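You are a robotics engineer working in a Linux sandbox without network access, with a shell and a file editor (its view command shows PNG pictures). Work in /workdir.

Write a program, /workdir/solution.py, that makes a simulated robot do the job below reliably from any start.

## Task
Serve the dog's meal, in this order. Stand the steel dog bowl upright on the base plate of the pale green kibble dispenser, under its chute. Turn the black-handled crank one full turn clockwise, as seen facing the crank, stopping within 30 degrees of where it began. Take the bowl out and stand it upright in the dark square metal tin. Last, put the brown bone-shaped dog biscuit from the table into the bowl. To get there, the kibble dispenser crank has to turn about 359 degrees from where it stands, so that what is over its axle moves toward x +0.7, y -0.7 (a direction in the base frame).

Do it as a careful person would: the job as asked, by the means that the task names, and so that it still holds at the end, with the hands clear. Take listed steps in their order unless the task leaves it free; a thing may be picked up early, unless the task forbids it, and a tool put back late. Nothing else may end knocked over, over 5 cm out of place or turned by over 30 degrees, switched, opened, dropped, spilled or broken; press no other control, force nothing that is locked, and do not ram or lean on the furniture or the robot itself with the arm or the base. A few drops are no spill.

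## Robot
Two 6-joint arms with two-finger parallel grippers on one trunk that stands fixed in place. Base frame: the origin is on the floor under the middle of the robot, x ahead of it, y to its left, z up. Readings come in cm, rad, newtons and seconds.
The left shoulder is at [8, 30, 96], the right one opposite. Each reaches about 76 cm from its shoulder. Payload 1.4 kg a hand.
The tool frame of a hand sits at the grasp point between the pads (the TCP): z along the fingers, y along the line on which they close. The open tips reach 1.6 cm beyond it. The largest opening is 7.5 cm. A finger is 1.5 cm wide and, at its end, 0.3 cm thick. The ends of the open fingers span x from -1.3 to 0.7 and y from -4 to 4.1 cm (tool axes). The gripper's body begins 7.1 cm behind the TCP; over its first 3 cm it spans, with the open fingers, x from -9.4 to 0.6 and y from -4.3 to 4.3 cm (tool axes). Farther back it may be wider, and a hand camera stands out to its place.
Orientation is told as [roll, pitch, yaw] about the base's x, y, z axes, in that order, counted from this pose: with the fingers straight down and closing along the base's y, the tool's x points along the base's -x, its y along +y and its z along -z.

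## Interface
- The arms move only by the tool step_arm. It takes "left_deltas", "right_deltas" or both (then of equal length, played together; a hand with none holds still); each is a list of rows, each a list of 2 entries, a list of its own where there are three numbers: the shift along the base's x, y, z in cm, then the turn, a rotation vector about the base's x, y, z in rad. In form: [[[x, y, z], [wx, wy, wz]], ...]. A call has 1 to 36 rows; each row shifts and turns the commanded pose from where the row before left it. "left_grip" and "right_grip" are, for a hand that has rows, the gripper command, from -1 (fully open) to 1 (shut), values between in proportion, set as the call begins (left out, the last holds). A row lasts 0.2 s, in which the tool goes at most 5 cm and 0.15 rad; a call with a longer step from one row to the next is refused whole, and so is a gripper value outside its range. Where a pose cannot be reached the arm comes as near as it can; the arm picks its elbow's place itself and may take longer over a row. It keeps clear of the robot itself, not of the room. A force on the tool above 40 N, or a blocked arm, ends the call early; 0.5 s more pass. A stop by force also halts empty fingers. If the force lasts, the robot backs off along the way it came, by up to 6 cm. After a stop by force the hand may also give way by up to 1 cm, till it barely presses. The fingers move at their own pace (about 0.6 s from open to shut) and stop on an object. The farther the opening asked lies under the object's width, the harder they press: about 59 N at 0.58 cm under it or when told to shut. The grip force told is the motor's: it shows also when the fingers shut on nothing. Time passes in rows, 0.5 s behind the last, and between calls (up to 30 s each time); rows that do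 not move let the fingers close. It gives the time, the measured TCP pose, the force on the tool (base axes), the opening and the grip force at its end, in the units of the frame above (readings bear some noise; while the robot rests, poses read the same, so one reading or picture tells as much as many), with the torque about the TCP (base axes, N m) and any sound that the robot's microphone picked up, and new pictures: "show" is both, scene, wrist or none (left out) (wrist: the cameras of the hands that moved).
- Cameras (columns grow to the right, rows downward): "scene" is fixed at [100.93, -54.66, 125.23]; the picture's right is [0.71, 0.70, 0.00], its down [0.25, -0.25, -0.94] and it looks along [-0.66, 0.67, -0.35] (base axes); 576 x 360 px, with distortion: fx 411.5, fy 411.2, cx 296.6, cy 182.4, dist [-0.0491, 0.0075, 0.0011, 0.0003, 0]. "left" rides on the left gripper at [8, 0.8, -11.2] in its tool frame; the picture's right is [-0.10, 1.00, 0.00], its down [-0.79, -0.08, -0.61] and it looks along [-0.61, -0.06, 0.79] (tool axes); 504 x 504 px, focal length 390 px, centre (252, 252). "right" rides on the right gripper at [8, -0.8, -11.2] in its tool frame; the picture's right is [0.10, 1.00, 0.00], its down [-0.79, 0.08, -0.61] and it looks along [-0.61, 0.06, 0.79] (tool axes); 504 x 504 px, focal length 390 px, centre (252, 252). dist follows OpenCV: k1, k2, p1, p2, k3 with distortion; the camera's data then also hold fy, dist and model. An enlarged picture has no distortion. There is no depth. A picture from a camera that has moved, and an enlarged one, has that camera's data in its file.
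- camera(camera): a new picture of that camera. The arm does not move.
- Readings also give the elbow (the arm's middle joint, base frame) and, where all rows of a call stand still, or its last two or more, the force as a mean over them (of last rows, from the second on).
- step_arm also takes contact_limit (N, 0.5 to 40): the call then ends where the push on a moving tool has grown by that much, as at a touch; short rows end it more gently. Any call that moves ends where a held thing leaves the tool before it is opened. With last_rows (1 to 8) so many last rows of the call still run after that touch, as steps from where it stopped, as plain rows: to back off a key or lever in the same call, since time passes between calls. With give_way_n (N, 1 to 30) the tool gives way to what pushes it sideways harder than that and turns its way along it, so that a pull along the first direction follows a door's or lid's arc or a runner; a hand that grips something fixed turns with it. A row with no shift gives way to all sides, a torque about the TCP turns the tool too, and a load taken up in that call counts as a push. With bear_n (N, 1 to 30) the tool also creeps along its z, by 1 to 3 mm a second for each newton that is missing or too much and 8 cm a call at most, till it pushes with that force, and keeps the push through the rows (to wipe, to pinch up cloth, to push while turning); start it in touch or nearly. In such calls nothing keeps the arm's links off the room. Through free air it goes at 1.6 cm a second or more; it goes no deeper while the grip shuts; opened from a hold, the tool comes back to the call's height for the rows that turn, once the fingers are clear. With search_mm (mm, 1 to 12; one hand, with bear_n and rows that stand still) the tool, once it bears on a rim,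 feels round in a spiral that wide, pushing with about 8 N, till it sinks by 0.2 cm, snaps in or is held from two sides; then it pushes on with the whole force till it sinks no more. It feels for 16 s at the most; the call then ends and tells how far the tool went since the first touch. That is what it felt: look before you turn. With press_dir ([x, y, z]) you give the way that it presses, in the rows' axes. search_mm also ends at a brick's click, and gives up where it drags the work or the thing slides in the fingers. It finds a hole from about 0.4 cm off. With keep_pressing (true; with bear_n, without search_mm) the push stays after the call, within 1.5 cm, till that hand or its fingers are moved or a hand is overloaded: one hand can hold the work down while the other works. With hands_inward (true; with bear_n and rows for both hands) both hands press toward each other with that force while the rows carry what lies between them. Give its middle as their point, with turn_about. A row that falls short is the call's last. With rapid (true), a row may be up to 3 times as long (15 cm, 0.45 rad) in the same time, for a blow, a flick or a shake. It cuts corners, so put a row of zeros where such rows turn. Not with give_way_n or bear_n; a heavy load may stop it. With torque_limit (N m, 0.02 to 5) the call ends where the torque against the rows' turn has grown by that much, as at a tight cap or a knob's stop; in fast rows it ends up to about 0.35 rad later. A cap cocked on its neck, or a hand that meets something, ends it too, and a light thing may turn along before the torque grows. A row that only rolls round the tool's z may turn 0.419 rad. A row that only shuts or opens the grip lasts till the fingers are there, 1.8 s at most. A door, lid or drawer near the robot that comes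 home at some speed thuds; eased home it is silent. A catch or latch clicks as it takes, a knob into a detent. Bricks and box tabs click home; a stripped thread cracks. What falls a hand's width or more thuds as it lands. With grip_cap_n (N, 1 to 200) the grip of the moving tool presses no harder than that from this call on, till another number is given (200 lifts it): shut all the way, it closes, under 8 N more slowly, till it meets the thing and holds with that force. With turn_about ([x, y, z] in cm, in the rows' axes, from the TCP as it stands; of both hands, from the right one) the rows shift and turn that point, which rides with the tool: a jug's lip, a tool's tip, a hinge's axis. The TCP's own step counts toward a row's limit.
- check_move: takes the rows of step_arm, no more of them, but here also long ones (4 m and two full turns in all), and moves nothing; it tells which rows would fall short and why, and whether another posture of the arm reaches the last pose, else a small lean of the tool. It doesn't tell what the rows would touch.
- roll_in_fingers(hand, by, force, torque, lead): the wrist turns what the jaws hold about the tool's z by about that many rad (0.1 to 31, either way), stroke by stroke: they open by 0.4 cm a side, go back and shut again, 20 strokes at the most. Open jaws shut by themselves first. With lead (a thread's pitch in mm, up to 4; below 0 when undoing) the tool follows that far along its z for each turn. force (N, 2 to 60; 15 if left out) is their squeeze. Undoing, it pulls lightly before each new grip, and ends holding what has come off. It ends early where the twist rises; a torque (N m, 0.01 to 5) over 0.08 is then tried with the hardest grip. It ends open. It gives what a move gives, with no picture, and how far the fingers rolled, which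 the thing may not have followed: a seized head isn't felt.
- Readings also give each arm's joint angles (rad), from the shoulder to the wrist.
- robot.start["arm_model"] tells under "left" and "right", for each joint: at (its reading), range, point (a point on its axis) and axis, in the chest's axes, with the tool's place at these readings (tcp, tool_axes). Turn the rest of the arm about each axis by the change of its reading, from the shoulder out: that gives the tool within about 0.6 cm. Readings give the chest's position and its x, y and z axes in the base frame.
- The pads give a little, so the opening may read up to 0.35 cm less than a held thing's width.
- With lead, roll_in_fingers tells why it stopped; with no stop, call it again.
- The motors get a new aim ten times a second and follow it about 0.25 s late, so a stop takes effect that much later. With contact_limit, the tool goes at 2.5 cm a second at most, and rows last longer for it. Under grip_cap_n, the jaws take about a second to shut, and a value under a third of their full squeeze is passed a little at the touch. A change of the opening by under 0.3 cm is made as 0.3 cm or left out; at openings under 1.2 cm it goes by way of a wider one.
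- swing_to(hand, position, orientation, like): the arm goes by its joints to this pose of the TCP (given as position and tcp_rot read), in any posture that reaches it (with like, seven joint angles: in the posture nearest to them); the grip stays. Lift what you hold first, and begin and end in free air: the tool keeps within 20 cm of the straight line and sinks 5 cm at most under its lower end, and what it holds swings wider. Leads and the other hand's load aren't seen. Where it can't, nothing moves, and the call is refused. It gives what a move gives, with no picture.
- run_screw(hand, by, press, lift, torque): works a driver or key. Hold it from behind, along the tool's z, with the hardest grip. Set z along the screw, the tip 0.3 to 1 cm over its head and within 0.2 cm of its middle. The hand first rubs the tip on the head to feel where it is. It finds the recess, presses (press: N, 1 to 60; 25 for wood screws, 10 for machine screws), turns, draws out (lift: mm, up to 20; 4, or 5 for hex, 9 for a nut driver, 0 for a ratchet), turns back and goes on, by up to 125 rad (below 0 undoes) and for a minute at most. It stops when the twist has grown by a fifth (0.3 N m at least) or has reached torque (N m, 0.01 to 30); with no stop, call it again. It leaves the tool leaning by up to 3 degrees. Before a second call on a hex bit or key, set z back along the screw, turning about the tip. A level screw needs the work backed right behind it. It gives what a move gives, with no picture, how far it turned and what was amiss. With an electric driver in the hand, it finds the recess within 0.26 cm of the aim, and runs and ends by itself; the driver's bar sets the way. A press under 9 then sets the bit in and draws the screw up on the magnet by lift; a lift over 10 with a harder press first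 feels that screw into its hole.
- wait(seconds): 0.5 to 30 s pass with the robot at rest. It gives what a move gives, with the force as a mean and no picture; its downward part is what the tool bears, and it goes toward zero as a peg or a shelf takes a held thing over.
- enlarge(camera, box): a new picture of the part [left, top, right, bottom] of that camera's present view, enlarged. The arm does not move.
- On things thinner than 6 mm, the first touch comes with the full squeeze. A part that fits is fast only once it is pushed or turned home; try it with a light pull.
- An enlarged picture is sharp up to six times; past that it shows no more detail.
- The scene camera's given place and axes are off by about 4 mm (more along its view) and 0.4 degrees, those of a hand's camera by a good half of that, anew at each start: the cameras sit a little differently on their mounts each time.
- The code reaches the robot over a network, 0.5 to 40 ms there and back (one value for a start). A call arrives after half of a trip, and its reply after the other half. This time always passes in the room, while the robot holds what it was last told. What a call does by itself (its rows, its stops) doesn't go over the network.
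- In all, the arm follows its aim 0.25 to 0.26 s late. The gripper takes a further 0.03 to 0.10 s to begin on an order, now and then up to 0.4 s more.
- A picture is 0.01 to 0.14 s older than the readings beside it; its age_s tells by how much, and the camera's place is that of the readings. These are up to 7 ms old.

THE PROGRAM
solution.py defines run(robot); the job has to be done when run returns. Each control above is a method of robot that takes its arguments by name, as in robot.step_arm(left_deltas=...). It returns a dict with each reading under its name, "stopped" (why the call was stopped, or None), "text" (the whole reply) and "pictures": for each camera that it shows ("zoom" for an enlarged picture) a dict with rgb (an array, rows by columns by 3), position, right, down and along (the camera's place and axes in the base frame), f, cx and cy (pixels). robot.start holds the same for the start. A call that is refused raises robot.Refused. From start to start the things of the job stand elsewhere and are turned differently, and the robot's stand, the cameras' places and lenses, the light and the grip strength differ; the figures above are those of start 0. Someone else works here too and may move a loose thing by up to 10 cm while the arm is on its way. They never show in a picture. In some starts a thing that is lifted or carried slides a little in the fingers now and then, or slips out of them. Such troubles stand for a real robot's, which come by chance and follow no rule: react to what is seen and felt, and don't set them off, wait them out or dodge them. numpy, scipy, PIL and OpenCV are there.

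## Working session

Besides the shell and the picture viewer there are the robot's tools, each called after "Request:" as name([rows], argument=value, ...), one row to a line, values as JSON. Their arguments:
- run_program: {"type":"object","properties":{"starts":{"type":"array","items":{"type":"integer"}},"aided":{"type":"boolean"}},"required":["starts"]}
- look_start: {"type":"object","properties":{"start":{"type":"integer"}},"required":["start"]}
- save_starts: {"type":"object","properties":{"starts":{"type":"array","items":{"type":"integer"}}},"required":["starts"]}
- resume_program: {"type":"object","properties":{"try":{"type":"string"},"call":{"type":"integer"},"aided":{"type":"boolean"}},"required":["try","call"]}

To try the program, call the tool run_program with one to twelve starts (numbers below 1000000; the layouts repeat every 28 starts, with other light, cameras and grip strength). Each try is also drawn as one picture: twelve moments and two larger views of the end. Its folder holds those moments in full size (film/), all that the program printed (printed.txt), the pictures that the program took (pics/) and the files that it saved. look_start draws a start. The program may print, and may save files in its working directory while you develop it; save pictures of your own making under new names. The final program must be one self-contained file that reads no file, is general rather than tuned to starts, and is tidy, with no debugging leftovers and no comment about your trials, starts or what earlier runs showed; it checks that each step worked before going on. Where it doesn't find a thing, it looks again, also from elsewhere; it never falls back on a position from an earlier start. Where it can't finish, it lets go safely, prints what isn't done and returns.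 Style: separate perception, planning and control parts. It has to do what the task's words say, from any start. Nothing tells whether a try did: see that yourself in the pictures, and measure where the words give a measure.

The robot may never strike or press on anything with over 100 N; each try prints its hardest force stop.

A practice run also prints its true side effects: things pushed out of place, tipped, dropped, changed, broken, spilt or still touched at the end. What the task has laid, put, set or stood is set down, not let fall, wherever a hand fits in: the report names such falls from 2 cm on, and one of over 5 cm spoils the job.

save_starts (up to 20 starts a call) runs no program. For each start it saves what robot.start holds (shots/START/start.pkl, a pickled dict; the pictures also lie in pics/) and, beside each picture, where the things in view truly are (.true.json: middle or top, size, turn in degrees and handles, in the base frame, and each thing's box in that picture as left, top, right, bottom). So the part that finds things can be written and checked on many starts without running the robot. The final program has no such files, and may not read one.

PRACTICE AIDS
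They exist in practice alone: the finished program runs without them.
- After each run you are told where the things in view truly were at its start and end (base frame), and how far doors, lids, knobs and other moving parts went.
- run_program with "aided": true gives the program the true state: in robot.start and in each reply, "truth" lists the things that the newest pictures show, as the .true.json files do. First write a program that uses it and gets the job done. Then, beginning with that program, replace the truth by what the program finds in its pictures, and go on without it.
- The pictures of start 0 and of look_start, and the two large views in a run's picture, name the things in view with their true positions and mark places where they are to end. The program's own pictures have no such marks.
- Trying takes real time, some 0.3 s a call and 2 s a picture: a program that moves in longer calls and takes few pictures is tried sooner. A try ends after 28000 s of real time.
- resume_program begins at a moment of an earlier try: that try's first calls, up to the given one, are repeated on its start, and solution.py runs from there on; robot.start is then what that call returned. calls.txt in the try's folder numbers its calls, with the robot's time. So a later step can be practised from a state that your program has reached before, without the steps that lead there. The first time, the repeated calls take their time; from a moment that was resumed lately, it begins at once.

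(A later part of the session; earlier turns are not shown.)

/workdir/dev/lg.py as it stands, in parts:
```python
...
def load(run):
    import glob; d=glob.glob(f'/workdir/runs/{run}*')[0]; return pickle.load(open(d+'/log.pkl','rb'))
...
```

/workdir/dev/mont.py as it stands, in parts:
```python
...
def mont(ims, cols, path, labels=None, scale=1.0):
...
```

```bash
cd /workdir && cat src/p3_planning.py
```

```text
# ======================================================================================================================
# Planning
# ======================================================================================================================

WALL_SLANT = np.arctan2(BOWL_RADIUS - BOWL_FOOT_RADIUS, BOWL_HEIGHT)
RIM_OPENING, RIM_RELEASE, RIM_DEPTH, RIM_APPROACH, CARRY_GAP = 3.0, 2.4, 1.7, 4.6, 2.8
FORK_OPENING, FORK_DEPTH, FORK_APPROACH, HANDLE_IN_FORK = 2.9, 3.2, 7.0, np.array([-0.8, 0, -0.3])
PINCH_OPENING, PINCH_RELEASE, PINCH_APPROACH, DROP_HEIGHTS = 4.8, 3.5, 7.0, (1.0, 1.6)
BOWL_BALLS = np.vstack([np.c_[circle(BOWL_RADIUS - 0.3, BOWL_HEIGHT - 0.3, corners=24), np.full(24, 0.3)],
                        np.c_[circle(BOWL_FOOT_RADIUS - 0.2, -0.4, corners=24), np.full(24, 0.3)]])  # low, as it droops

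# A move of the bowl by one arm: the tool's pose in the bowl's frame, gripping and clear of the rim, and the bowl's goal.
Transfer = namedtuple("Transfer", "risk side grip approach goal")


def between(a, b, count):
    return a + np.linspace(0, 1, count)[:, None] * (b - a)


def route(start, goal, clearance, scale, margin):
    """The shortest way found through at most two waypoints that keeps the margin, or as much as its ends have.

    Near a tight end the room has to widen like a funnel, steeply if that can be had. It works in any coordinates:
    clearance rates a stack of them, and scale turns their steps into about centimetres.
    """
    def length(way):
        return np.linalg.norm(np.diff(way, axis=0) * scale, axis=1).sum()

    end_room = np.minimum(clearance(np.array([start, goal])), margin) - 0.05

    def is_clear(way, funnel):
        points = np.concatenate([between(a, b, int(length([a, b]) / 1.2) + 2) for a, b in zip(way, way[1:])])
        from_ends = np.linalg.norm((points[:, None] - [start, goal]) * scale, axis=-1)
        return np.all(clearance(points) >= np.minimum(margin, (end_room + funnel * from_ends).min(1)))

    random = np.random.default_rng(0)
    for funnel in (0.25, 0.05):
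        if is_clear([start, goal], funnel):
            return [start, goal]
        for spread, count in itertools.product((3, 7, 14), (1, 2)):
            shares = np.sort(random.uniform(size=(300, count, 1)) ** 2, 1)
            shares[::2] = 1 - shares[::2, ::-1]
            waypoints = start + shares * (goal - start) + random.normal(size=(300, count, len(start))) * spread / scale
            waypoints = waypoints[(clearance(waypoints) >= margin).all(1)]
            for way in sorted(([start, *middle, goal] for middle in waypoints), key=length)[:40]:
                if is_clear(way, funnel):
                    return way
    return None


def rim_grip(bearing, lean, flip, depth=RIM_DEPTH):
    """Tool pose in the bowl's frame for a pinch on the wall, the fingers leaning along the rim."""
    on_wall = turn(Z, bearing) @ shift(BOWL_RADIUS - 0.05, 0, BOWL_HEIGHT) @ turn(Y, WALL_SLANT) @ shift(z=-depth)
    centred = shift(1.05 + 1.9 * lean)  # the fingers widen to one side; the middle of what touches faces the bowl's axis
    return on_wall @ turn(Z, flip * np.pi / 2) @ STRAIGHT_DOWN @ centred @ turn(Y, lean)


def fork(angle, flip, lean):
    """Tool pose in the dispenser's frame with the handle loosely between the fingers, one ahead of it and one behind."""
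    return handle_root(angle) @ shift(y=-FORK_DEPTH) @ turn(X, -lean) @ turn(Y, angle + flip * np.pi) \
        @ turn(X, -np.pi / 2) @ shift(*-HANDLE_IN_FORK)


def pinch(lean):
    """Tool pose with the fingertips standing on the origin; they close along its y axis."""
    return shift(z=np.abs(np.sin(lean))) @ STRAIGHT_DOWN @ turn(Y, lean) @ shift(0.3, 0, -FINGERTIP)


def raised(pose, height):
    return shift(z=height) @ pose


def upright(coordinates):
    """A level pose from x, y, z and heading."""
    x, y, z, angle = np.moveaxis(coordinates, -1, 0)
    return shift(x, y, z) @ turn(Z, angle)


class Planner:
    """Finds reachable, collision-free poses and ways for one arm in the room as it is known now."""
    ROUND_BOWL = ("dispenser", "crank", "tin", "biscuit")
    JOINT_SCALE = np.array([45.0, 40.0, 30.0, 22.0, 16.0, 10.0])

    def __init__(self, world, side, readings):
        self.world, self.side, self.arm = world, side, world.calibration.true_arm(side)
        self.now = self.arm.joints(world.calibration.true_tool(side, read_tool(readings, side)))
        self.opening = readings[side + "_width"]
        self.other_arm = world.arm_balls(other_side(side), readings)

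    def obstacles(self):
        return self.world.solids("bowl", *self.ROUND_BOWL) + ([UNSEEN_DISPENSER] if self.world.dispenser is None else [])

    def clearance(self, joints, solids, opening=FULL_OPENING, floor=TABLE_HEIGHT, with_other_arm=True):
        """Least distance of the arm from the solids, the table and the robot; negative where a joint would run out."""
        middles, radii = self.arm.balls(joints, self.world.hand(self.side, opening))
        distance = np.minimum(middles[..., 2] - floor, ROOM_HALF_WIDTH - np.abs(middles[..., 1]))
        for solid in solids + [SHELF]:
            distance = np.minimum(distance, solid.distance(middles))
        upper_arm = self.arm.base + np.linspace(0, 0.6, 4)[:, None] * (middles[..., :1, :] - self.arm.base)
        own = np.linalg.norm(middles[..., 5:, None, :] - upper_arm[..., None, :, :], axis=-1).min(-1) - 5.5
        distance[..., 5:] = np.minimum(distance[..., 5:], own)
        if with_other_arm:
            apart = cdist(middles.reshape(-1, 3), self.other_arm[0]) - self.other_arm[1] - 2
            distance = np.minimum(distance, apart.min(1).reshape(distance.shape))
        return np.minimum((distance - radii).min(-1), 60 * self.arm.leeway(joints))

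    def room_at(self, tools, solids, opening, **options):
        """Clearance at each tool pose of a stack."""
        joints = self.arm.joints(tools)
        room = np.full(joints.shape[:-1], -9.0)
        reached = self.arm.leeway(joints) > 0
        if reached.any():
            room[reached] = self.clearance(joints[reached], solids, opening, **options)
        return room

    def effort(self, tools):
        return np.linalg.norm((self.arm.joints(tools) - self.now) * self.JOINT_SCALE, axis=-1)

    def free_way(self, tool):
        """Legs of tool poses that lead there by the joints, or None. A tight end gets a short last leg of its own."""
        solids, margin = self.obstacles(), 3.0

        def clearance(joints):
            return self.clearance(joints, solids, self.opening, CRUISE_FLOOR)

        way = route(self.now, self.arm.joints(tool), clearance, self.JOINT_SCALE, margin)
        if way is None:
            return None
        last = np.linalg.norm((way[-2] - way[-1]) * self.JOINT_SCALE)
        if clearance(way[-1][None])[0] < margin and last > 10:
            way.insert(-1, way[-1] + (way[-2] - way[-1]) * 7 / last)
        return [self.arm.tool(between(a, b, 30)) for a, b in zip(way, way[1:])]

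    def rest_pose(self):
        outward = np.sign(self.arm.base[1])
        return shift(27, self.arm.base[1] + 4 * outward, 100) @ turn(Z, 0.19 * outward) @ turn(Y, -deg(12)) @ STRAIGHT_DOWN

    def lookouts(self, points, hidden_by, distances, off_vertical, avoid=(), aims=None):
        """Tool poses from which the camera sees the most of the points, best first, each with what it sees."""
        aims = points.mean(0)[None] if aims is None else aims
        aim, bearing, slant, roll, distance = combinations(
            range(len(aims)), deg([-50, -25, 0, 25, 50]), deg(off_vertical), deg([-80, -40, 0, 40, 80]), distances)
        aim = aims[aim]
        bearing = bearing + np.arctan2(aim[:, 1] - self.arm.base[1], aim[:, 0] - self.arm.base[0])
        cameras = shift(*aim.T) @ turn(Z, bearing) @ turn(Y, -slant) @ STRAIGHT_DOWN @ turn(Z, roll + np.pi / 2) \
            @ shift(z=-distance) @ turn(X, -deg(17))
        tools = cameras @ inverse(self.world.mount[self.side])
        usable = self.room_at(tools, self.obstacles(), FULL_OPENING, floor=CRUISE_FLOOR) > 3.5
        for earlier in avoid:
            usable &= np.linalg.norm(place(cameras) - place(earlier @ self.world.mount[self.side]), axis=1) > 8
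        if not usable.any():
            return []
        tools, cameras, lens = tools[usable], cameras[usable], self.world.lens[self.side]
        sight = np.linalg.norm(points - place(cameras)[:, None], axis=-1)
        seen = (sample(lens.free, lens.project(cameras, points)) > 0.99) & (sight < 1.4 * max(distances))
        seen &= ~hidden(place(cameras), points, self.world.solids(*hidden_by) + [SHELF])
        merit = seen.sum(1) / max(seen.sum(1).max(), 1) - self.effort(tools) / 400 - distance[usable] / 300
        return [(tools[i], seen[i]) for i in np.argsort(-merit)[:8] if seen[i].any()]

    def risk_at(self, stages, solids, **options):
        """How tight it is to pass through stages of (tool poses, opening): 0 if roomy, infinite if impossible."""
        room = np.min([self.room_at(tools, solids, opening, with_other_arm=False, **options) for tools, opening in stages], 0)
        leeway = np.min([self.arm.leeway(self.arm.joints(tools)) for tools, _ in stages], 0)
        return np.where(room > 0.5, np.maximum(2 - room, 0) ** 2 / 2 + 1.5 * np.maximum(1 - leeway / 0.3, 0) ** 2, np.inf)

    def lifted(self, bowl):
        """The bowl held level above that pose, high enough to leave it."""
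        in_tin = self.world.tin is not None and np.abs(place(inverse(self.world.tin) @ bowl)[..., :2]).max() < TIN_HALF + 5
        return shift(*np.moveaxis(place(bowl)[..., :2], -1, 0), TABLE_HEIGHT + (TIN_HEIGHT if in_tin else PLATE_HEIGHT)
                     + CARRY_GAP) @ turn(Z, heading(bowl))

    def bowl_transfers(self, bowl, goal, inset=0.0):
        """For each lean and flip of the hand the easiest pinch that serves at both places, best first."""
        lean, flip = combinations(deg(np.arange(-60, 1, 5)), [-1, 1])
        bearings, solids = deg(np.arange(0, 360, 5)), self.world.solids(*self.ROUND_BOWL)
        grips, approaches = (rim_grip(bearings, lean[:, None], flip[:, None], RIM_DEPTH - rise) for rise in (0, RIM_APPROACH))
        goals = goal @ shift(-inset * np.cos(bearings), -inset * np.sin(bearings))
        at_start, at_goal = (self.risk_at([(end @ grips, opening), (end @ approaches, opening), (self.lifted(end) @ grips, 1.0)],
                                          solids) for end, opening in ((bowl, RIM_OPENING), (goals, RIM_RELEASE)))
        swing = wrap(bearings - bearings[:, None])
        transfers = []
        for i in range(len(lean)):
            risk = at_start[i, :, None] + at_goal[i] + 0.4 * swing ** 2 + ((lean[i] + deg(20)) / deg(40)) ** 2
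            j, k = np.unravel_index(np.argmin(risk), risk.shape)
            if np.isfinite(risk[j, k]) and abs(swing[j, k]) < deg(120):
                transfers.append(Transfer(risk[j, k], self.side, grips[i, j], approaches[i, j], goals[k] @ turn(Z, swing[j, k])))
        return sorted(transfers, key=lambda transfer: transfer.risk)

    def carry_way(self, bowl, goal, tool_in_bowl):
        """Level poses of the held bowl, a short move apart, that bring it from above one pose to above another; or None."""
        solids, bowl, goal = self.world.solids(*self.ROUND_BOWL), self.lifted(bowl), self.lifted(goal)

        def clearance(coordinates):
            bowls = upright(coordinates)
            middles = apply(bowls, BOWL_BALLS[:, :3])
            room = np.min([middles[..., 2] - TABLE_HEIGHT] + [solid.distance(middles) for solid in solids + [SHELF]], 0)
            return np.minimum((room - BOWL_BALLS[:, 3]).min(-1), self.room_at(bowls @ tool_in_bowl, solids, 1.0))

        start = np.r_[place(bowl), heading(bowl)]
        end = np.r_[place(goal), start[3] + wrap(heading(goal) - start[3])]
        scale = np.array([1, 1, 2, 12])
        way = route(start, end, clearance, scale, 1.8)
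        if way is None:
            return None
        legs = [between(a, b, int(np.linalg.norm((b - a) * scale) / 5.5) + 2)[1:] for a, b in zip(way, way[1:])]
        return upright(np.vstack([start, *legs]))

    def levelling_grip(self, seen, taken, bowls):
        """The grip to reckon with after the bowl has slid: level as far as the arm has room to, and else held higher."""
        slant = difference(seen, taken)[3:] * (1, 1, 0)
        grips = np.array([shift(z=BOWL_FOOT_RADIUS * share * np.linalg.norm(slant))
                          @ nudged(np.eye(4), np.r_[0, 0, 0, share * slant]) @ seen for share in (0, 0.5, 1)])
        room = self.room_at(bowls @ grips[:, None], self.world.solids(*self.ROUND_BOWL), 1.0).min(1)
        return grips[np.argmax(np.minimum(room, 0.5) - (0, 0.05, 0.1))]

    def crank_stroke(self, remaining):
        """The fork that takes the crank farthest of the remaining way: how far, with which flip and lean; or None."""
        lean, flip = combinations(deg([8, 0, 16, 24]), [0, 1])
        wanted = remaining if remaining < deg(200) else np.pi
        travel = np.r_[-deg(5), np.linspace(0, wanted, 19), wanted + deg(12)]
        tools = self.world.dispenser @ fork(self.world.crank_angle + travel, flip[:, None], lean[:, None])
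        solids = self.world.solids("dispenser", "tin", "bowl")
        withdrawn = self.world.dispenser @ shift(y=-FORK_APPROACH) @ inverse(self.world.dispenser) @ tools
        fits = self.room_at(tools, solids, FORK_OPENING, with_other_arm=False) > 1.0
        fits &= self.arm.leeway(self.arm.joints(tools)) > deg(6)
        ends = self.room_at(withdrawn, solids, FULL_OPENING, with_other_arm=False) > 1.0
        usable = np.cumprod(fits, 1)[:, 2:] * ends[:, 1:-1] * ends[:, 1:2]
        lengths = (usable * travel[1:-1]).max(1)
        best = np.argmax(lengths - np.abs(lean - deg(8)))
        return (lengths[best], flip[best], lean[best]) if lengths[best] > 0 else None

    def pinch_risks(self, spots, leans, opening, things):
        """For each lean the easiest pinch on one of the spots, the higher the worse: its tool pose and its risk."""
        tools = spots @ pinch(leans[:, None])
        stages = [(raised(tools, share * PINCH_APPROACH), opening) for share in (0, 0.5, 1)]
        risk = self.risk_at(stages, self.world.solids(*things), floor=TABLE_HEIGHT - 3)
        risk += self.effort(tools) / 100 + place(spots)[:, Z] - place(spots)[:, Z].min()
        return tools[np.arange(len(leans)), risk.argmin(1)], risk.min(1)

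    def biscuit_transfer(self):
        """The risk of moving the biscuit, the tool's pose for taking it, and its pose for laying it into the bowl."""
        leans = deg(np.arange(-50, 31, 5))
        picks, pick_risk = self.pinch_risks(self.world.biscuit @ turn(Z, deg([0, 180])), leans, PINCH_OPENING,
                                            ("dispenser", "crank", "tin", "bowl"))
        yaw, along, height = combinations(deg(np.arange(0, 360, 12)), [-1.2, 0, 1.2], DROP_HEIGHTS)
        drops, drop_risk = self.pinch_risks(self.world.bowl @ turn(Z, yaw) @ shift(along, 0, height), leans, PINCH_RELEASE,
                                            ("dispenser", "crank", "tin", "bowl walls"))
        risk = (pick_risk + (leans / deg(45)) ** 2)[:, None] + drop_risk + ((leans - leans[:, None]) / deg(25)) ** 2
        i, j = np.unravel_index(np.argmin(risk), risk.shape)
        return risk[i, j], picks[i], drops[j]


def plan_bowl_move(world, planners, seat, spare_place, in_use):
    """The ways for one arm to bring the bowl to its seat, or else to a place on the table where it can be taken anew.

    Returns the transfers, best first, and whether they end on the seat.
    """
    def risk(transfers):
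        return transfers[0].risk + 0.4 * (transfers[0].side != in_use) if transfers else np.inf

    def easiest(bowl, goal, inset=0.0):
        return min((planner.bowl_transfers(bowl, goal, inset) for planner in planners), key=risk)

    best = easiest(world.bowl, world.seat(seat), seat.inset)
    least, direct = risk(best), True
    solids = world.solids(*Planner.ROUND_BOWL)
    for dx, dy in [(0, 0), (0, -6), (0, 6), (-6, 0), (6, 0), (-6, -6), (-6, 6), (0, -12), (0, 12)]:
        spot, detour = shift(*place(spare_place)[:2] + (dx, dy), TABLE_HEIGHT), 2.0 + np.hypot(dx, dy) / 6
        room = min(solid.distance(apply(spot, BOWL_BALLS[:, :3] * (1, 1, 0) + (0, 0, 0.5))).min() for solid in solids)
        if detour + 0.5 < least and room > 2 and apart(spot, world.bowl) > 12:
            first = easiest(world.bowl, spot)
            total = detour + risk(first) + risk(easiest(spot, world.seat(seat), seat.inset))
            if total < least:
                best, least, direct = first, total, False
    return best, direct
```

```bash
cd /workdir && cat src/p4_control.py src/p5_job.py
```

```text
# ======================================================================================================================
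# Control
# ======================================================================================================================


class Setback(Exception):
    """A step did not go as planned; it may be tried again after a fresh look."""


def in_rows(step):
    """A step cut into equal, gentle rows."""
    count = int(max(np.linalg.norm(step[:3]) / 1.5, np.linalg.norm(step[3:]) / 0.13)) + 1
    return [step / count] * count


class Link:
    """The robot, with its latest readings."""

    def __init__(self, robot):
        self.robot, self.readings = robot, dict(robot.start)

    def call(self, name, **arguments):
        try:
            reply = getattr(self.robot, name)(**arguments)
        except self.robot.Refused as refusal:
            raise Setback(f"the robot refused {name}: {refusal}") from refusal
        self.readings.update(reply)
        return reply


class Arm:
    """Moves one arm through true tool poses, allowing for the errors that the calibration has found."""
    ROW_TIME, ROWS_PER_CALL = 0.2, 36
    CRANK_STEP, MOST_LEAD = deg(13), 6.0

    def __init__(self, link, world, side):
        self.link, self.world, self.side = link, world, side

    @property
    def tool(self):
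        return self.world.calibration.true_tool(self.side, read_tool(self.link.readings, self.side))

    @property
    def opening(self):
        return self.link.readings[self.side + "_width"]

    def planner(self):
        return Planner(self.world, self.side, self.link.readings)

    def as_read(self, tools):
        """What the motors read when the tool truly has these poses."""
        return self.world.kinematics[self.side].tool(self.world.calibration.read_joints(self.side, tools))

    def play(self, steps, **options):
        """Send rows of (shift, turn). Returns why the robot stopped early, or None."""
        for first in range(0, len(steps), self.ROWS_PER_CALL):
            rows = [[list(map(float, step[:3])), list(map(float, step[3:]))] for step in steps[first:first + self.ROWS_PER_CALL]]
            stopped = self.link.call("step_arm", **{self.side + "_deltas": rows}, **options)["stopped"]
            if stopped:
                return stopped
        return None

    def rows(self, tools, speed):
        """Rows that lead from the present reading through the poses, starting and ending gently."""
        poses = [read_tool(self.link.readings, self.side), *self.as_read(tools)]
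        steps = np.array([difference(a, b) for a, b in zip(poses, poses[1:])])
        times = np.maximum(np.linalg.norm(steps[:, :3], axis=1) / speed,
                           np.linalg.norm(steps[:, 3:], axis=1) / min(0.62, speed / 22)) + 1e-6
        clock = np.r_[0, np.cumsum(times)]
        count = int(np.ceil(clock[-1] / self.ROW_TIME))
        pace = np.array([0.3, 0.7] + [1.0] * (count - 2) + [0.7, 0.3] if count > 2 else [1.0] * count)
        marks = np.r_[0, np.cumsum(pace)] / pace.sum() * clock[-1]
        index = np.clip(np.searchsorted(clock, marks) - 1, 0, len(steps) - 1)
        stations = [nudged(poses[i], steps[i] * (mark - clock[i]) / times[i]) for i, mark in zip(index, marks)]
        return [difference(a, b) for a, b in zip(stations, stations[1:])]

    def follow(self, tools, speed, **options):
        stopped = self.play(self.rows(tools, speed), **options)
        if stopped:
            raise Setback(f"the {self.side} arm was stopped: {stopped}")

    def move(self, tool, speed=8.0, **options):
        self.follow(tool[None], speed, **options)

    def settle(self, tool, within=0.2, tries=2):
        """Take up what friction and sag have left of a move."""
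        for _ in range(tries):
            left = difference(self.tool, tool)
            if np.linalg.norm(left[:3]) < within and np.linalg.norm(left[3:]) < deg(1):
                return
            self.move(tool, 4.0)

    def reach(self, tool, speed=8.0, within=0.4):
        self.move(tool, speed)
        self.settle(tool, within)

    def travel(self, tool, speed=20.0):
        """Go there by a planned way; False if there is none."""
        legs = self.planner().free_way(tool)
        for leg in legs or []:
            self.follow(leg, speed)
        return bool(legs)

    def lower(self, tool, above, beyond=0.0, speed=4.0):
        """Go down from above to a pose, and that much beyond so as to rest on what is there. Returns how far short it stays.

        Friction takes up part of a move that reverses the joints, so only the second one tells whether the way is free.
        """
        way = place(above) - place(tool)
        near = shift(*1.5 * way / way[Z]) @ tool
        self.move(near, 2 * speed)
        self.settle(near, tries=1)
        if place(self.tool)[Z] - place(near)[Z] < 1.0:
            self.settle(near, tries=1)
            self.move(raised(tool, -beyond), speed)
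        return place(self.tool)[Z] - place(tool)[Z]

    def push_round(self, axle, forks, angle, end):
        """Push a crank's handle on to the end angle, and return the angle reached; forks(angle) is the tool's pose.

        The arm is soft, so its command runs ahead along the tangent by as much as the last step fell short.
        """
        command, lead, stalls = self.tool, 0.0, 0
        for _ in range(60):
            aim = min(angle + self.CRANK_STEP, end)
            tangent = (axle @ turn(Y, aim))[:3, :3] @ (0, 0, -1)
            wanted = shift(*lead * tangent) @ forks(aim)
            if self.play(in_rows(difference(self.as_read(command), self.as_read(wanted)))):
                command = self.tool
                break
            command, handle = wanted, apply(inverse(axle) @ self.tool, [HANDLE_IN_FORK])[0]
            gain = wrap(np.arctan2(-handle[2], handle[0]) - angle)
            angle += gain
            lead = np.clip((place(command) - place(self.tool)) @ tangent, 0, self.MOST_LEAD)
            stalls = stalls + 1 if lead == self.MOST_LEAD and gain < deg(1) else 0
            if angle > end - deg(4) or stalls > 3:
                break
        self.play(in_rows(difference(self.as_read(command), self.as_read(self.tool))))
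        return angle

    def set_fingers(self, opening, force=200):
        if abs(self.opening - opening) < 0.15:
            return
        self.play([np.zeros(6)] * 2, **{self.side + "_grip": float(1 - 2 * opening / FULL_OPENING)}, grip_cap_n=force)
        for _ in range(4):
            before = self.opening
            self.play([np.zeros(6)])
            if abs(self.opening - before) < 0.05:
                return

    def look(self):
        picture = self.link.call("camera", camera=self.side)["pictures"][self.side]
        return self.world.view(picture, self.side, self.link.readings)



# ======================================================================================================================
# The job
# ======================================================================================================================


class Scout:
    """Moves the hands' cameras about to find the things and to calibrate the arms."""
    # For each thing: what may hide it, and the distances and angles off the vertical from which to look at it.
    VIEWS = {"dispenser": (["dispenser"], [30, 38, 46], [40, 55, 70]),
             "crank": (["dispenser"], [26, 32], [70, 80, 90]),
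             "tin": (["dispenser", "bowl"], [30, 36, 44], [15, 30, 45, 55]),
             "bowl": (["dispenser", "crank"], [22, 28, 36], [15, 30, 45, 60]),
             "biscuit": (["dispenser", "bowl", "tin"], [22, 28, 34], [5, 20, 35, 50])}

    def __init__(self, link, world):
        self.link, self.world = link, world
        self.arms = {side: Arm(link, world, side) for side in SIDES}
        self.calibrated, self.in_use = set(), "left"

    def park(self, side):
        arm = self.arms[side]
        rest = arm.planner().rest_pose()
        if np.linalg.norm(difference(arm.tool, rest)[:3]) > 3 and not arm.travel(rest):
            raise Setback(f"the {side} arm has no free way to its resting place")

    def use(self, side):
        """That arm, calibrated on the dispenser, with the other arm out of its way."""
        self.park(other_side(side))
        arm, self.in_use = self.arms[side], side
        if side not in self.calibrated:
            self.locate(arm, "dispenser")
            self.locate(arm, "dispenser", avoid=[arm.tool])
            self.calibrated.add(side)
        return arm

    def know(self, *names):
        """Find those of the things whose place is not known."""
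        for name in names:
            if getattr(self.world, name) is None:
                self.locate(self.use(self.in_use), name)

    def read(self, view, name=None):
        """Whether the picture shows the named thing. Things that are still missing are looked for as well."""
        world = self.world
        settled = world.dispenser is not None and name not in ("dispenser", "crank") and view.source in self.calibrated
        found = {"dispenser": world.find_dispenser(view, track=settled)}
        found["crank"] = name == "crank" and found["dispenser"] and world.find_crank(view)
        for thing, find in (("bowl", world.find_bowl), ("tin", world.find_tin), ("biscuit", world.find_biscuit)):
            if thing == name or getattr(world, thing) is None:
                found[thing] = find(view)
        return found.get(name, False)

    def glance(self, name=None):
        picture = self.link.call("camera", camera="scene")["pictures"]["scene"]
        return self.read(self.world.view(picture, "scene", self.link.readings), name)

    def locate(self, arm, name, avoid=()):
        """Bring a thing's pose up to date from a picture aimed at it, and return that picture."""
        avoid, misses = list(avoid), 0
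        for _ in range(7):
            if getattr(self.world, name) is None:
                self.search(arm, name)
                avoid, misses = [], 0
            expected = getattr(self.world, name)
            lookouts = arm.planner().lookouts(self.world.marks(name), *self.VIEWS[name], avoid)
            if not any(arm.travel(tool) for tool, _ in lookouts):
                raise Setback(f"the {arm.side} hand cannot get a view of the {name}")
            arm.set_fingers(FULL_OPENING)
            view = arm.look()
            if self.read(view, name):
                if apart(getattr(self.world, name), expected) < 5:
                    return view
            else:
                avoid.append(arm.tool)
                misses += 1
                if misses == 2:
                    self.world.forget(name)
        raise Setback(f"the {name} could not be made out")

    def search(self, first_arm, name):
        """Look over the table, each picture showing the most of what has not been seen, until the thing turns up."""
        if self.glance(name):
            return
        x, y = combinations(np.arange(20, 85, 6.0), np.arange(-38, 47, 6.0))
        spots = np.c_[x, y, np.full(len(x), TABLE_HEIGHT + 2)]
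        aims = np.c_[(*combinations([28.0, 45, 62], [-22.0, -2, 15, 32]), np.full(12, TABLE_HEIGHT))]
        for side in sorted(SIDES, key=lambda side: side != first_arm.side):
            arm, unseen, visited = self.arms[side], np.ones(len(spots), bool), []
            self.park(other_side(side))
            for _ in range(6):
                lookouts = arm.planner().lookouts(spots[unseen], self.VIEWS[name][0], [36, 46], [15, 35, 55], visited, aims)
                seen = next((seen for tool, seen in lookouts if arm.travel(tool)), None)
                if seen is None:
                    break
                arm.set_fingers(FULL_OPENING)
                if self.read(arm.look(), name):
                    self.park(other_side(first_arm.side))
                    return
                visited.append(arm.tool)
                unseen[np.flatnonzero(unseen)[seen]] = False
                unseen |= unseen.sum() < 15
        raise Setback(f"the {name} is nowhere to be seen")


class Job:
    """The four steps. Each looks, returns True if it sees its work done, and else does one piece of that work."""
    ROUNDS, SETBACKS = 12, 5  # the most of each that a step may take
    CRANK_TOLERANCE, FORK_PLAY = deg(12), deg(7)
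    HOLDS = {"bowl": (0.15, 1.5), "biscuit": (0.6, 3.0)}  # openings at which the fingers have hold of it

    def __init__(self, robot):
        self.link, self.world = Link(robot), World(robot.start)
        self.scout = Scout(self.link, self.world)
        self.crank_goal = self.spare_place = None

    def run(self):
        steps = [("stand the bowl under the chute", lambda: self.bring_bowl(UNDER_CHUTE)),
                 ("turn the crank one full turn", self.turn_crank),
                 ("stand the bowl in the tin", lambda: self.bring_bowl(IN_TIN)),
                 ("put the biscuit into the bowl", self.biscuit_into_bowl)]
        self.attempt(self.scout.glance)
        while steps and self.finish(steps[0][1]):
            steps.pop(0)
        for side in SIDES:
            self.attempt(self.scout.park, side)
        print("Not done: " + "; ".join(text for text, _ in steps) + "." if steps else "The meal is served.")

    @staticmethod
    def attempt(action, *arguments):
        """What the action returns, or None after a setback."""
        try:
            return action(*arguments)
        except Setback as setback:
            print(f"Setback: {setback}.")
            return None

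    def finish(self, step):
        outcomes = []
        while not any(outcomes) and len(outcomes) < self.ROUNDS and outcomes.count(None) < self.SETBACKS:
            outcomes.append(self.attempt(step))
        return any(outcomes)

    def holds(self, arm, name):
        return self.HOLDS[name][0] < arm.opening < self.HOLDS[name][1]

    def check_hold(self, arm, name):
        if not self.holds(arm, name):
            raise Setback(f"the {name} is not in the fingers")

    # ---- the bowl

    def bring_bowl(self, seat):
        world, scout = self.world, self.scout
        scout.know("dispenser", "bowl", "tin")
        if world.bowl_stands_on(seat):
            arm = scout.use(scout.in_use)
            if not world.find_bowl(scout.locate(arm, seat.thing)):
                scout.locate(arm, "bowl")
            return world.bowl_stands_on(seat)
        transfers, direct = self.plan_bowl(seat)
        arm = scout.use(transfers[0].side)
        if direct:
            scout.locate(arm, seat.thing)
        scout.locate(arm, "bowl")
        if not world.bowl_stands_on(seat):
            transfers, still_direct = self.plan_bowl(seat)
            if transfers[0].side == arm.side and (direct or not still_direct):
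                self.move_bowl(arm, transfers)
        return False

    def plan_bowl(self, seat):
        world = self.world
        if self.spare_place is None or world.support_height(place(world.bowl)) == TABLE_HEIGHT:
            self.spare_place = world.bowl
        planners = [arm.planner() for arm in self.scout.arms.values()]
        transfers, direct = plan_bowl_move(world, planners, seat, self.spare_place, self.scout.in_use)
        if not transfers:
            world.forget(seat.thing)
            raise Setback(f"neither arm can take the bowl to the {seat.thing}")
        return transfers, direct

    def move_bowl(self, arm, transfers):
        world = self.world
        arm.set_fingers(RIM_OPENING)
        for transfer in transfers[:8]:
            stations = arm.planner().carry_way(world.bowl, transfer.goal, transfer.grip)
            if stations is not None and arm.travel(world.bowl @ transfer.approach):
                break
        else:
            raise Setback("there is no free way for the bowl")
        arm.settle(world.bowl @ transfer.approach, 0.4)
        if not world.confirm_bowl(arm.look()):
            raise Setback("the bowl is no longer where it was")
        try:
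            arm.settle(world.bowl @ transfer.approach, 0.4)
            if arm.lower(world.bowl @ transfer.grip, world.bowl @ transfer.approach) > 1.2:
                raise Setback("the fingers came down on something")
            arm.settle(world.bowl @ transfer.grip)
            arm.set_fingers(0)
            self.check_hold(arm, "bowl")
            self.carry_bowl(arm, stations, transfer)
        finally:
            arm.set_fingers(RIM_RELEASE)
            arm.reach(arm.tool @ inverse(transfer.grip) @ transfer.approach, 6.0)

    def carry_bowl(self, arm, stations, transfer):
        """Carry the held bowl along the stations and stand it down; after a setback, take it back the way it came."""
        world, start, seen, passed = self.world, self.world.bowl, transfer.grip, []

        def carry_through(stations, end):
            nonlocal seen
            for i, station in enumerate(stations):
                ahead, world.bowl = np.array([*stations[i:], end]), shift(*place(station)[:2], TABLE_HEIGHT)
                arm.move(station @ arm.planner().levelling_grip(seen, transfer.grip, ahead), 6.0)
                passed.append(station)
                self.check_hold(arm, "bowl")
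                seen = world.find_held_bowl(arm.look(), transfer.grip, seen)
                grip = arm.planner().levelling_grip(seen, transfer.grip, ahead)
                arm.settle(station @ grip, 0.3 if i == len(stations) - 1 else 0.7)
                if np.linalg.norm(difference(station @ grip, arm.tool)[:3]) > 2.5:
                    raise Setback("the bowl has met something on its way")
            if arm.lower(end @ grip, stations[-1] @ grip, 0.7, 3.0) > 1.8:
                raise Setback("the bowl came down on something")
            world.bowl = shift(*place(end))

        try:
            carry_through(stations, transfer.goal)
        except Setback:
            if self.holds(arm, "bowl") and passed:
                carry_through(passed[::-1], start)
            raise

    # ---- the crank

    def turn_crank(self):
        world, scout = self.world, self.scout
        arm = scout.use("right")
        view = scout.locate(arm, "crank")
        if self.crank_goal is None:
            self.crank_goal = world.crank_angle + 2 * np.pi
        remaining = self.crank_goal - world.crank_angle
        if remaining < self.CRANK_TOLERANCE:
            return True
        if not world.find_bowl(view):
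            scout.locate(arm, "bowl")
        if apart(world.bowl, world.seat(UNDER_CHUTE)) > 2 * UNDER_CHUTE.tolerance:
            self.bring_bowl(UNDER_CHUTE)
            return False
        stroke = arm.planner().crank_stroke(remaining)
        if stroke is None:
            raise Setback("the crank is out of reach")
        self.crank_stroke(arm, *stroke)
        return False

    def crank_stroke(self, arm, length, flip, lean):
        world = self.world
        dispenser, end = world.dispenser, world.crank_angle + length

        def forks(angle, back=0.0):
            return dispenser @ shift(y=-back) @ fork(angle, flip, lean)

        if not arm.travel(forks(world.crank_angle, FORK_APPROACH)):
            raise Setback("there is no free way to the crank")
        arm.settle(forks(world.crank_angle, FORK_APPROACH), 0.4)
        expected = world.crank_angle
        if not world.find_crank(arm.look()) or abs(world.crank_angle - expected) > deg(20):
            raise Setback("the crank's handle is not where it was")
        try:
            arm.reach(forks(world.crank_angle), 6.0, 0.2)
            arm.set_fingers(FORK_OPENING)
            world.crank_angle = arm.push_round(dispenser @ CRANK_AXLE, forks, world.crank_angle, end + self.FORK_PLAY) \
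                - self.FORK_PLAY
        finally:
            arm.set_fingers(FULL_OPENING)
            arm.reach(shift(*-FORK_APPROACH * dispenser[:3, Y]) @ arm.tool, 8.0)
            world.calibration.loosen_dispenser(0.3)

    # ---- the biscuit

    def biscuit_into_bowl(self):
        world, scout = self.world, self.scout
        if not self.bring_bowl(IN_TIN):
            return False
        if getattr(self, "placed", False):
            scout.locate(scout.use(scout.in_use), "bowl")
            return True
        scout.know("biscuit")
        arm = scout.use(min(SIDES, key=lambda side: scout.arms[side].planner().biscuit_transfer()[0] + (side != scout.in_use)))
        scout.locate(arm, "biscuit")
        risk, pick, drop = arm.planner().biscuit_transfer()
        if not np.isfinite(risk):
            raise Setback("the biscuit is out of reach")
        expected = world.biscuit
        if not arm.travel(raised(pick, PINCH_APPROACH)):
            raise Setback("there is no free way to the biscuit")
        arm.settle(raised(pick, PINCH_APPROACH), 0.4)
        if not world.find_biscuit(arm.look()) or apart(world.biscuit, expected) > 2:
            raise Setback("the biscuit is no longer where it was")
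        turned = wrap(heading(world.biscuit) - heading(expected), np.pi)
        pick = shift(*place(world.biscuit)) @ turn(Z, turned) @ shift(*-place(expected)) @ pick
        arm.set_fingers(PINCH_OPENING)
        try:
            arm.lower(pick, raised(pick, PINCH_APPROACH), 0.2, 3.0)
            arm.look()
            arm.set_fingers(0, 5)
            self.check_hold(arm, "biscuit")
            arm.move(raised(pick, PINCH_APPROACH), 6.0)
            self.check_hold(arm, "biscuit")
            arm.look()
            world.biscuit = None
            if not arm.travel(raised(drop, PINCH_APPROACH), 12.0):
                raise Setback("there is no free way to the bowl")
            self.check_hold(arm, "biscuit")
            arm.look()
            arm.lower(drop, raised(drop, PINCH_APPROACH), 0.0, 3.0)
            self.check_hold(arm, "biscuit")
            self.placed = True
        finally:
            arm.set_fingers(PINCH_RELEASE)
            arm.reach(raised(arm.tool, PINCH_APPROACH), 6.0)
        arm.look()
        return False


def run(robot):
    Job(robot).run()
```

```bash
cd /workdir && cat dev/mk.sh dev/devtail.py dev/lg.py dev/ed.py; ls runs | tail -30; cat runs/018_start0/trace.txt | tail -60
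```

```text
#!/bin/bash
cd /workdir; if [ -n "$1" ]; then cat src/p*.py dev/devtail.py dev/$1 > solution.py; else cat src/p*.py > solution.py; fi; python3 -m py_compile solution.py


import pickle as _pk, time as _time
np.set_printoptions(precision=2,suppress=True,linewidth=200)
def tdict(l): return {t['name']+('_top' if 'top' in t else ''):t for t in l}
import builtins as _b
_TF=open('trace.txt','w')
def print(*a):
    _b.print(*a,file=_TF,flush=True)
    if str(a[0]).startswith(('Setback','Not done','The meal')): _b.print(f'[{_N[0]}]',*a)
_T={}; _N=[0]; _LOG=[]; _CUR={}
_call=Link.call
def _c(self,name,**k):
    if not _T and self.robot.start.get('truth'): _T.update(tdict(self.robot.start['truth']))
    r=_call(self,name,**k); _N[0]+=1; _CUR['link']=self
    _T.update(tdict(r.get('truth') or []))
    if r.get('stopped'): print(f'  [{_N[0]}] STOP',r['stopped'])
    for l in r['text'].split('\n'):
        if 'sound' in l or 'hear' in l: print(f'  [{_N[0]}]',l[:150])
    return r
Link.call=_c
def _tp(k):
    if k=='dispenser':
        if 'kibble dispenser crank' not in _T or 'kibble dispenser stand_top' not in _T: return None
        a=np.array(_T['kibble dispenser crank']['axis'],float); a/=np.linalg.norm(a); o=np.array(_T['kibble dispenser stand_top']['top'])+3*a
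        return shift(o[0],o[1],75)@turn(Z,np.arctan2(a[1],a[0])-np.pi/2)
    t=_T.get({'bowl':'dog food bowl','tin':'brownie tray','biscuit':'dog biscuit'}[k])
    return t and shift(*t['centre'][:2],t['foot_top_z'][0])@turn(Z,deg(t['yaw']))
def _desc(w,k):
    if k=='crank': return f"{np.degrees(w.crank_angle):.0f} true {_T.get('kibble dispenser crank',{}).get('now')}"
    p=getattr(w,k); t=_tp(k); s=f'{place(p).round(1)} {np.degrees(heading(p)):.0f}'
    if t is not None:
        per={'dispenser':2*np.pi,'tin':np.pi/2,'biscuit':np.pi,'bowl':1e-6}[k]
        s+=f' err {(place(p)-place(t)).round(1)} {np.degrees(wrap(heading(p)-heading(t),per)):.0f}'
    return s
_view=World.view
def _v(self,picture,source,readings):
    _LOG.append(dict(n=_N[0],source=source,picture=picture,readings={k:v for k,v in readings.items() if k not in('pictures','text')},truth=dict(_T),
        state=_pk.dumps({k:v for k,v in self.__dict__.items() if k not in('lens','kinematics','calibration','_best')}),cal=(self.calibration.x.copy(),self.calibration.covariance.copy(),dict(self.calibration.last_seen_from))))
    return _view(self,picture,source,readings)
World.view=_v
def _wrapf(n):
    f=getattr(World,n)
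    def g(self,view,*a,**k):
        r=f(self,view,*a,**k); t=n.split('_')[-1]
        if n=='find_held_bowl':
            b=_T.get('dog food bowl',{}); tool=self.calibration.true_tool(view.source,self.read_of(view)); p=tool@inverse(r); ff=self._best
            print(f'  [{_N[0]}] held','NOT SEEN' if r is a[1] else '',f'w {_CUR["link"].readings[view.source+"_width"]} slide {r[2,3]-a[0][2,3]:.1f} rot {np.degrees(ff.x[3:]).round()} {ff.matched}/{ff.seen} tilt {np.degrees(tilt(p)):.0f} true',b.get('tilt'),b.get('centre'),'err',(apply(p,[(0,0,2.8)])[0]-b['centre']).round(1) if b else ''); return r
        if r is False and t!=_CUR.get('name') and n.startswith('find') and t!='crank': return r
        if not(n=='find_dispenser' and k.get('track')): print(f'  [{_N[0]}] {view.source} {n}',_desc(self,t) if r is True or r is np.True_ else r if r is not False else '-')
        return r
    setattr(World,n,g)
for _n in [n for n in dir(World) if n.startswith(('find_','confirm_'))]: _wrapf(_n)
def _trace(cls,n,fmt=None):
    f=getattr(cls,n)
    def g(self,*a,**k):
        r=f(self,*a,**k)
        print(f'[{_N[0]}] {n}',fmt(self,r,*a) if fmt else r); return r
    setattr(cls,n,g)
_trace(Arm,'lower',lambda s,r,t,*a:f'{s.side} short {r:.2f} off {difference(t,s.tool)[:3]} F {s.link.readings[s.side+"_force"]}')
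_sf=Arm.set_fingers
def _s(self,o,*a):
    _sf(self,o,*a)
    if o==0: print(f'[{_N[0]}] shut -> {self.opening}')
Arm.set_fingers=_s
_trace(Arm,'push_round',lambda s,r,*a:f'{np.degrees(a[2]):.0f} -> {np.degrees(a[3]):.0f}: {np.degrees(r):.0f}')
def _d(t): return f"{t.side} risk {t.risk:.1f} lean {np.degrees(np.arccos(-t.grip[2,2])):.0f} brg {np.degrees(np.arctan2(t.grip[1,3],t.grip[0,3]))%360:.0f} sw {np.degrees(heading(t.goal)):.0f}"
_trace(Job,'plan_bowl',lambda s,r,*a:_d(r[0][0])+('' if r[1] else ' SPOT'))
_trace(Planner,'crank_stroke',lambda s,r,*a:r and f'{np.degrees(r[0]):.0f} flip {r[1]} lean {np.degrees(r[2]):.0f}')
_trace(Planner,'biscuit_transfer',lambda s,r,*a:f'{s.side} {r[0]:.1f} leans {np.degrees(np.arccos(-r[1][2,2])):.0f} {np.degrees(np.arccos(-r[2][2,2])):.0f}')
_move=Arm.move
def _m(self,tool,*a,**k):
    _move(self,tool,*a,**k); d=difference(tool,self.tool)[:3]
    if np.linalg.norm(d)>2.3: print(f'     [{_N[0]}] lag {d} w {self.opening}')
Arm.move=_m
_read=Scout.read
def _r(self,view,name=None):
    _CUR['name']=name; return _read(self,view,name)
Scout.read=_r
_run=run
def run(robot):
    t=_time.process_time()
    try: _run(robot)
    finally:
        _pk.dump((_LOG,{k:v for k,v in robot.start.items()}),open('log.pkl','wb')); print('cpu',round(_time.process_time()-t))
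# usage: lg.py RUN n1,n2.. [scale cols] : logged views with the believed models drawn in
import sys,pickle,cv2; from sol import *; from mont import mont
def load(run):
    import glob; d=glob.glob(f'/workdir/runs/{run}*')[0]; return pickle.load(open(d+'/log.pkl','rb'))
def restore(st,l):
    w=World(st); w.__dict__.update(pickle.loads(l['state'])); w.calibration.x,w.calibration.covariance,w.calibration.last_seen_from=l['cal'][0].copy(),l['cal'][1].copy(),dict(l['cal'][2])
    return w,w.view(l['picture'],l['source'],l['readings'])
def draw(w,v,extra=()):
    im=v.rgb.copy(); c=w.camera(v)
    for s in w.solids('dispenser','tin','bowl','biscuit')+list(extra):
        for p in v.project(c,s.rim()[:,0]): cv2.circle(im,(int(p[0]),int(p[1])),1,(255,0,0),-1)
    return im
if __name__=='__main__':
    L,st=load(sys.argv[1])
    if len(sys.argv)==2: print([(l['n'],l['source'][0]) for l in L]); sys.exit()
    sel=[int(x) for x in sys.argv[2].split(',')]; ims=[];names=[]
    for l in L:
        if l['n'] in sel:
            w,v=restore(st,l); ims.append(draw(w,v)[:400,:576 if l['source']=='scene' else 504]); names.append(f"{l['n']} {l['source']}")
    mont(ims,int(sys.argv[4]) if len(sys.argv)>4 else 3,'/workdir/dev/a.png',names,float(sys.argv[3]) if len(sys.argv)>3 else 0.8)
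def sub(f,a,b,n=1):
    f='/workdir/src/'+f; s=open(f).read(); assert s.count(a)>=1,(f,a); assert n==0 or s.count(a)==1,('many',f,a); open(f,'w').write(s.replace(a,b))
def between(f,a,b,new):
    f='/workdir/src/'+f; s=open(f).read(); i=s.index(a); j=s.index(b,i) if b else len(s); open(f,'w').write(s[:i]+new+s[j:])
003_start12
003_start27
004_start10
004_start12
005_start12
006_start12
007_start3
007_start41
007_start62
008_start13
009_start13
010_start13
011_start0
012_start0
012_start16
012_start21
012_start35
012_start5
013_start0
014_start0
015_start0
015_start13
015_start16
015_start4
017_start0
018_start0
  [57] right find_dispenser [63.7  4.4 75. ] -45 err [0.1 0.2 0. ] 0
  [59] right find_dispenser [63.7  4.4 75. ] -45 err [0.1 0.2 0. ] 0
  [61] right find_dispenser [63.7  4.4 75. ] -45 err [0.1 0.1 0. ] 0
  [61] right find_crank 2 true 1.2
  [61] right find_bowl [61.5  2.1 76.2] 0 err [0.1 0.2 0. ] 0
[61] crank_stroke 180 flip 0 lean 8
  [66] right find_crank -2 true 1.2
[90] push_round -2 -> 189: 189
  [97] right find_dispenser [63.8  4.3 75. ] -45 err [0.2 0.1 0. ] 0
  [97] right find_crank 182 true 184.4
  [97] right find_bowl [61.6  2.1 76.2] -0 err [ 0.2  0.2 -0. ] -0
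[97] crank_stroke 181 flip 1 lean 8
  [100] right find_crank 185 true 184.4
[121] push_round 185 -> 369: 374
  [127] right find_dispenser [63.7  3.9 75. ] -45 err [ 0.1 -0.3  0. ] -0
  [127] right find_crank 376 true 369.7
[127] plan_bowl left risk 0.5 lean 47 brg 224 sw -25
  [130] left find_tin [52.7 30.6 75. ] 54 err [ 0.2 -0.2 -0. ] -0
  [132] left find_bowl [61.4  1.7 76.2] -0 err [-0.  -0.2 -0. ] -0
[132] plan_bowl left risk 0.5 lean 37 brg 211 sw -15
  [139] left confirm_bowl [61.6  1.7 76.2] -0 err [ 0.2 -0.2 -0. ] -0
[143] lower left short 0.08 off [-0.02 -0.08  0.08] F [-0.9, 0.5, 1.8]
[145] shut -> 0.26
  [147] held  w 0.26 slide 0.0 rot [ 1.  0. -1.] 43/47 tilt 3 true 3 [60.7, 1.9, 79.3] err [ 0.2 -0.2  0.2]
  [151] held  w 0.25 slide 1.8 rot [ 1. -2. -1.] 58/68 tilt 2 true 2 [58.3, -0.3, 80.0] err [ 0.2 -0.3  0.3]
  [154] held  w 0.25 slide 1.8 rot [ 1. -2. -1.] 56/68 tilt 0 true 1 [54.9, -3.1, 82.6] err [ 0.2 -0.3  0.3]
  [156] held  w 0.25 slide 1.9 rot [ 1. -2. -1.] 53/68 tilt 0 true 1 [51.5, -5.7, 83.3] err [ 0.2 -0.2  0.2]
  [158] held  w 0.25 slide 1.9 rot [ 1. -2. -1.] 56/69 tilt 0 true 1 [50.0, -0.5, 83.9] err [ 0.4 -0.   0.1]
  [160] held  w 0.25 slide 1.9 rot [ 1. -2. -1.] 59/69 tilt 0 true 1 [49.6, 4.8, 84.4] err [ 0.4 -0.   0. ]
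  [162] held  w 0.25 slide 1.9 rot [ 1. -2. -1.] 57/68 tilt 0 true 1 [48.7, 10.1, 84.6] err [0.4 0.1 0.1]
  [164] held  w 0.25 slide 1.9 rot [ 1. -2. -1.] 60/68 tilt 1 true 1 [47.6, 15.3, 85.4] err [ 0.4  0.1 -0. ]
  [166] held  w 0.25 slide 1.8 rot [ 1. -2. -1.] 60/68 tilt 1 true 0 [47.5, 20.5, 86.2] err [ 0.4  0.1 -0.1]
  [168] held  w 0.25 slide 1.9 rot [ 1. -2. -1.] 55/68 tilt 0 true 1 [46.1, 26.0, 86.2] err [ 0.4  0.  -0.2]
  [170] held  w 0.25 slide 1.9 rot [ 1. -2. -1.] 60/68 tilt 1 true 0 [49.4, 28.6, 85.8] err [ 0.3 -0.1 -0.2]
  [172] held  w 0.25 slide 1.9 rot [ 1. -2. -1.] 64/68 tilt 1 true 0 [53.0, 30.9, 84.7] err [ 0.4 -0.2 -0.1]
[175] lower left short -0.20 off [ 0.4   0.02 -0.2 ] F [0.3, 0.9, 1.8]
  [183] left find_tin [53.  30.7 75. ] 54 err [ 0.5 -0.1 -0. ] 0
  [183] left find_bowl [53.6 31.  75.4] -0 err [ 0.1 -0.2  0. ] -0
  [185] left find_tin [52.8 30.7 75. ] 54 err [ 0.3 -0.1 -0. ] 0
  [185] left find_bowl [53.6 31.  75.4] -0 err [ 0.1 -0.2  0. ] -0
  [186] scene find_dispenser [63.6  4.1 75. ] -45 err [ 0.  -0.1  0. ] -0
  [186] scene find_biscuit -
  [188] left find_biscuit -
  [191] left find_biscuit -
  [193] left find_biscuit -
  [195] left find_biscuit [23.3 16.6 75. ] 36 err [-0.2  0.3  0. ] 0
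  [197] left find_biscuit [23.1 16.5 75. ] 36 err [-0.4  0.2  0. ] 0
[197] biscuit_transfer left 0.7 leans 5 5
[197] biscuit_transfer right inf leans 50 50
  [199] left find_biscuit [23.1 16.3 75. ] 36 err [-0.4  0.   0. ] 0
[199] biscuit_transfer left 0.7 leans 5 5
  [202] left find_biscuit [23.4 16.3 75. ] 36 err [-0.1  0.   0. ] 0
[207] lower left short -0.27 off [-0.02 -0.08 -0.27] F [0.0, 1.1, 5.1]
[210] shut -> 2.54
[220] lower left short 0.61 off [ 0.35 -0.04  0.61] F [-3.5, -0.6, 1.6]
  [229] left find_tin [52.5 30.8 75. ] 54 err [-0. -0. -0.] 0
  [229] left find_bowl [53.5 31.  75.4] -0 err [ 0.  -0.2  0. ] -0
  [232] left find_bowl [53.5 31.  75.4] 0 err [ 0.  -0.2  0. ] -0
The meal is served.
cpu 96
```

```bash
cd /workdir/dev && python3 lg.py 018 && python3 - <<'E'
from lg import *
L,st=load('018')
ims=[];names=[]
for l in L:
    if l['n']>=202:
        ims.append(l['picture']['rgb']); names.append(str(l['n']))
mont(ims,4,'/workdir/dev/a.png',names,0.8)
E
```

```text
[(1, 's'), (4, 'l'), (6, 'l'), (7, 's'), (9, 'l'), (11, 'l'), (13, 'l'), (15, 'l'), (20, 'l'), (29, 'l'), (33, 'l'), (36, 'l'), (38, 'l'), (40, 'l'), (42, 'l'), (54, 'l'), (57, 'r'), (59, 'r'), (61, 'r'), (66, 'r'), (97, 'r'), (100, 'r'), (127, 'r'), (130, 'l'), (132, 'l'), (139, 'l'), (147, 'l'), (151, 'l'), (154, 'l'), (156, 'l'), (158, 'l'), (160, 'l'), (162, 'l'), (164, 'l'), (166, 'l'), (168, 'l'), (170, 'l'), (172, 'l'), (183, 'l'), (185, 'l'), (186, 's'), (188, 'l'), (191, 'l'), (193, 'l'), (195, 'l'), (197, 'l'), (199, 'l'), (202, 'l'), (208, 'l'), (212, 'l'), (216, 'l'), (225, 'l'), (229, 'l'), (232, 'l')]
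```

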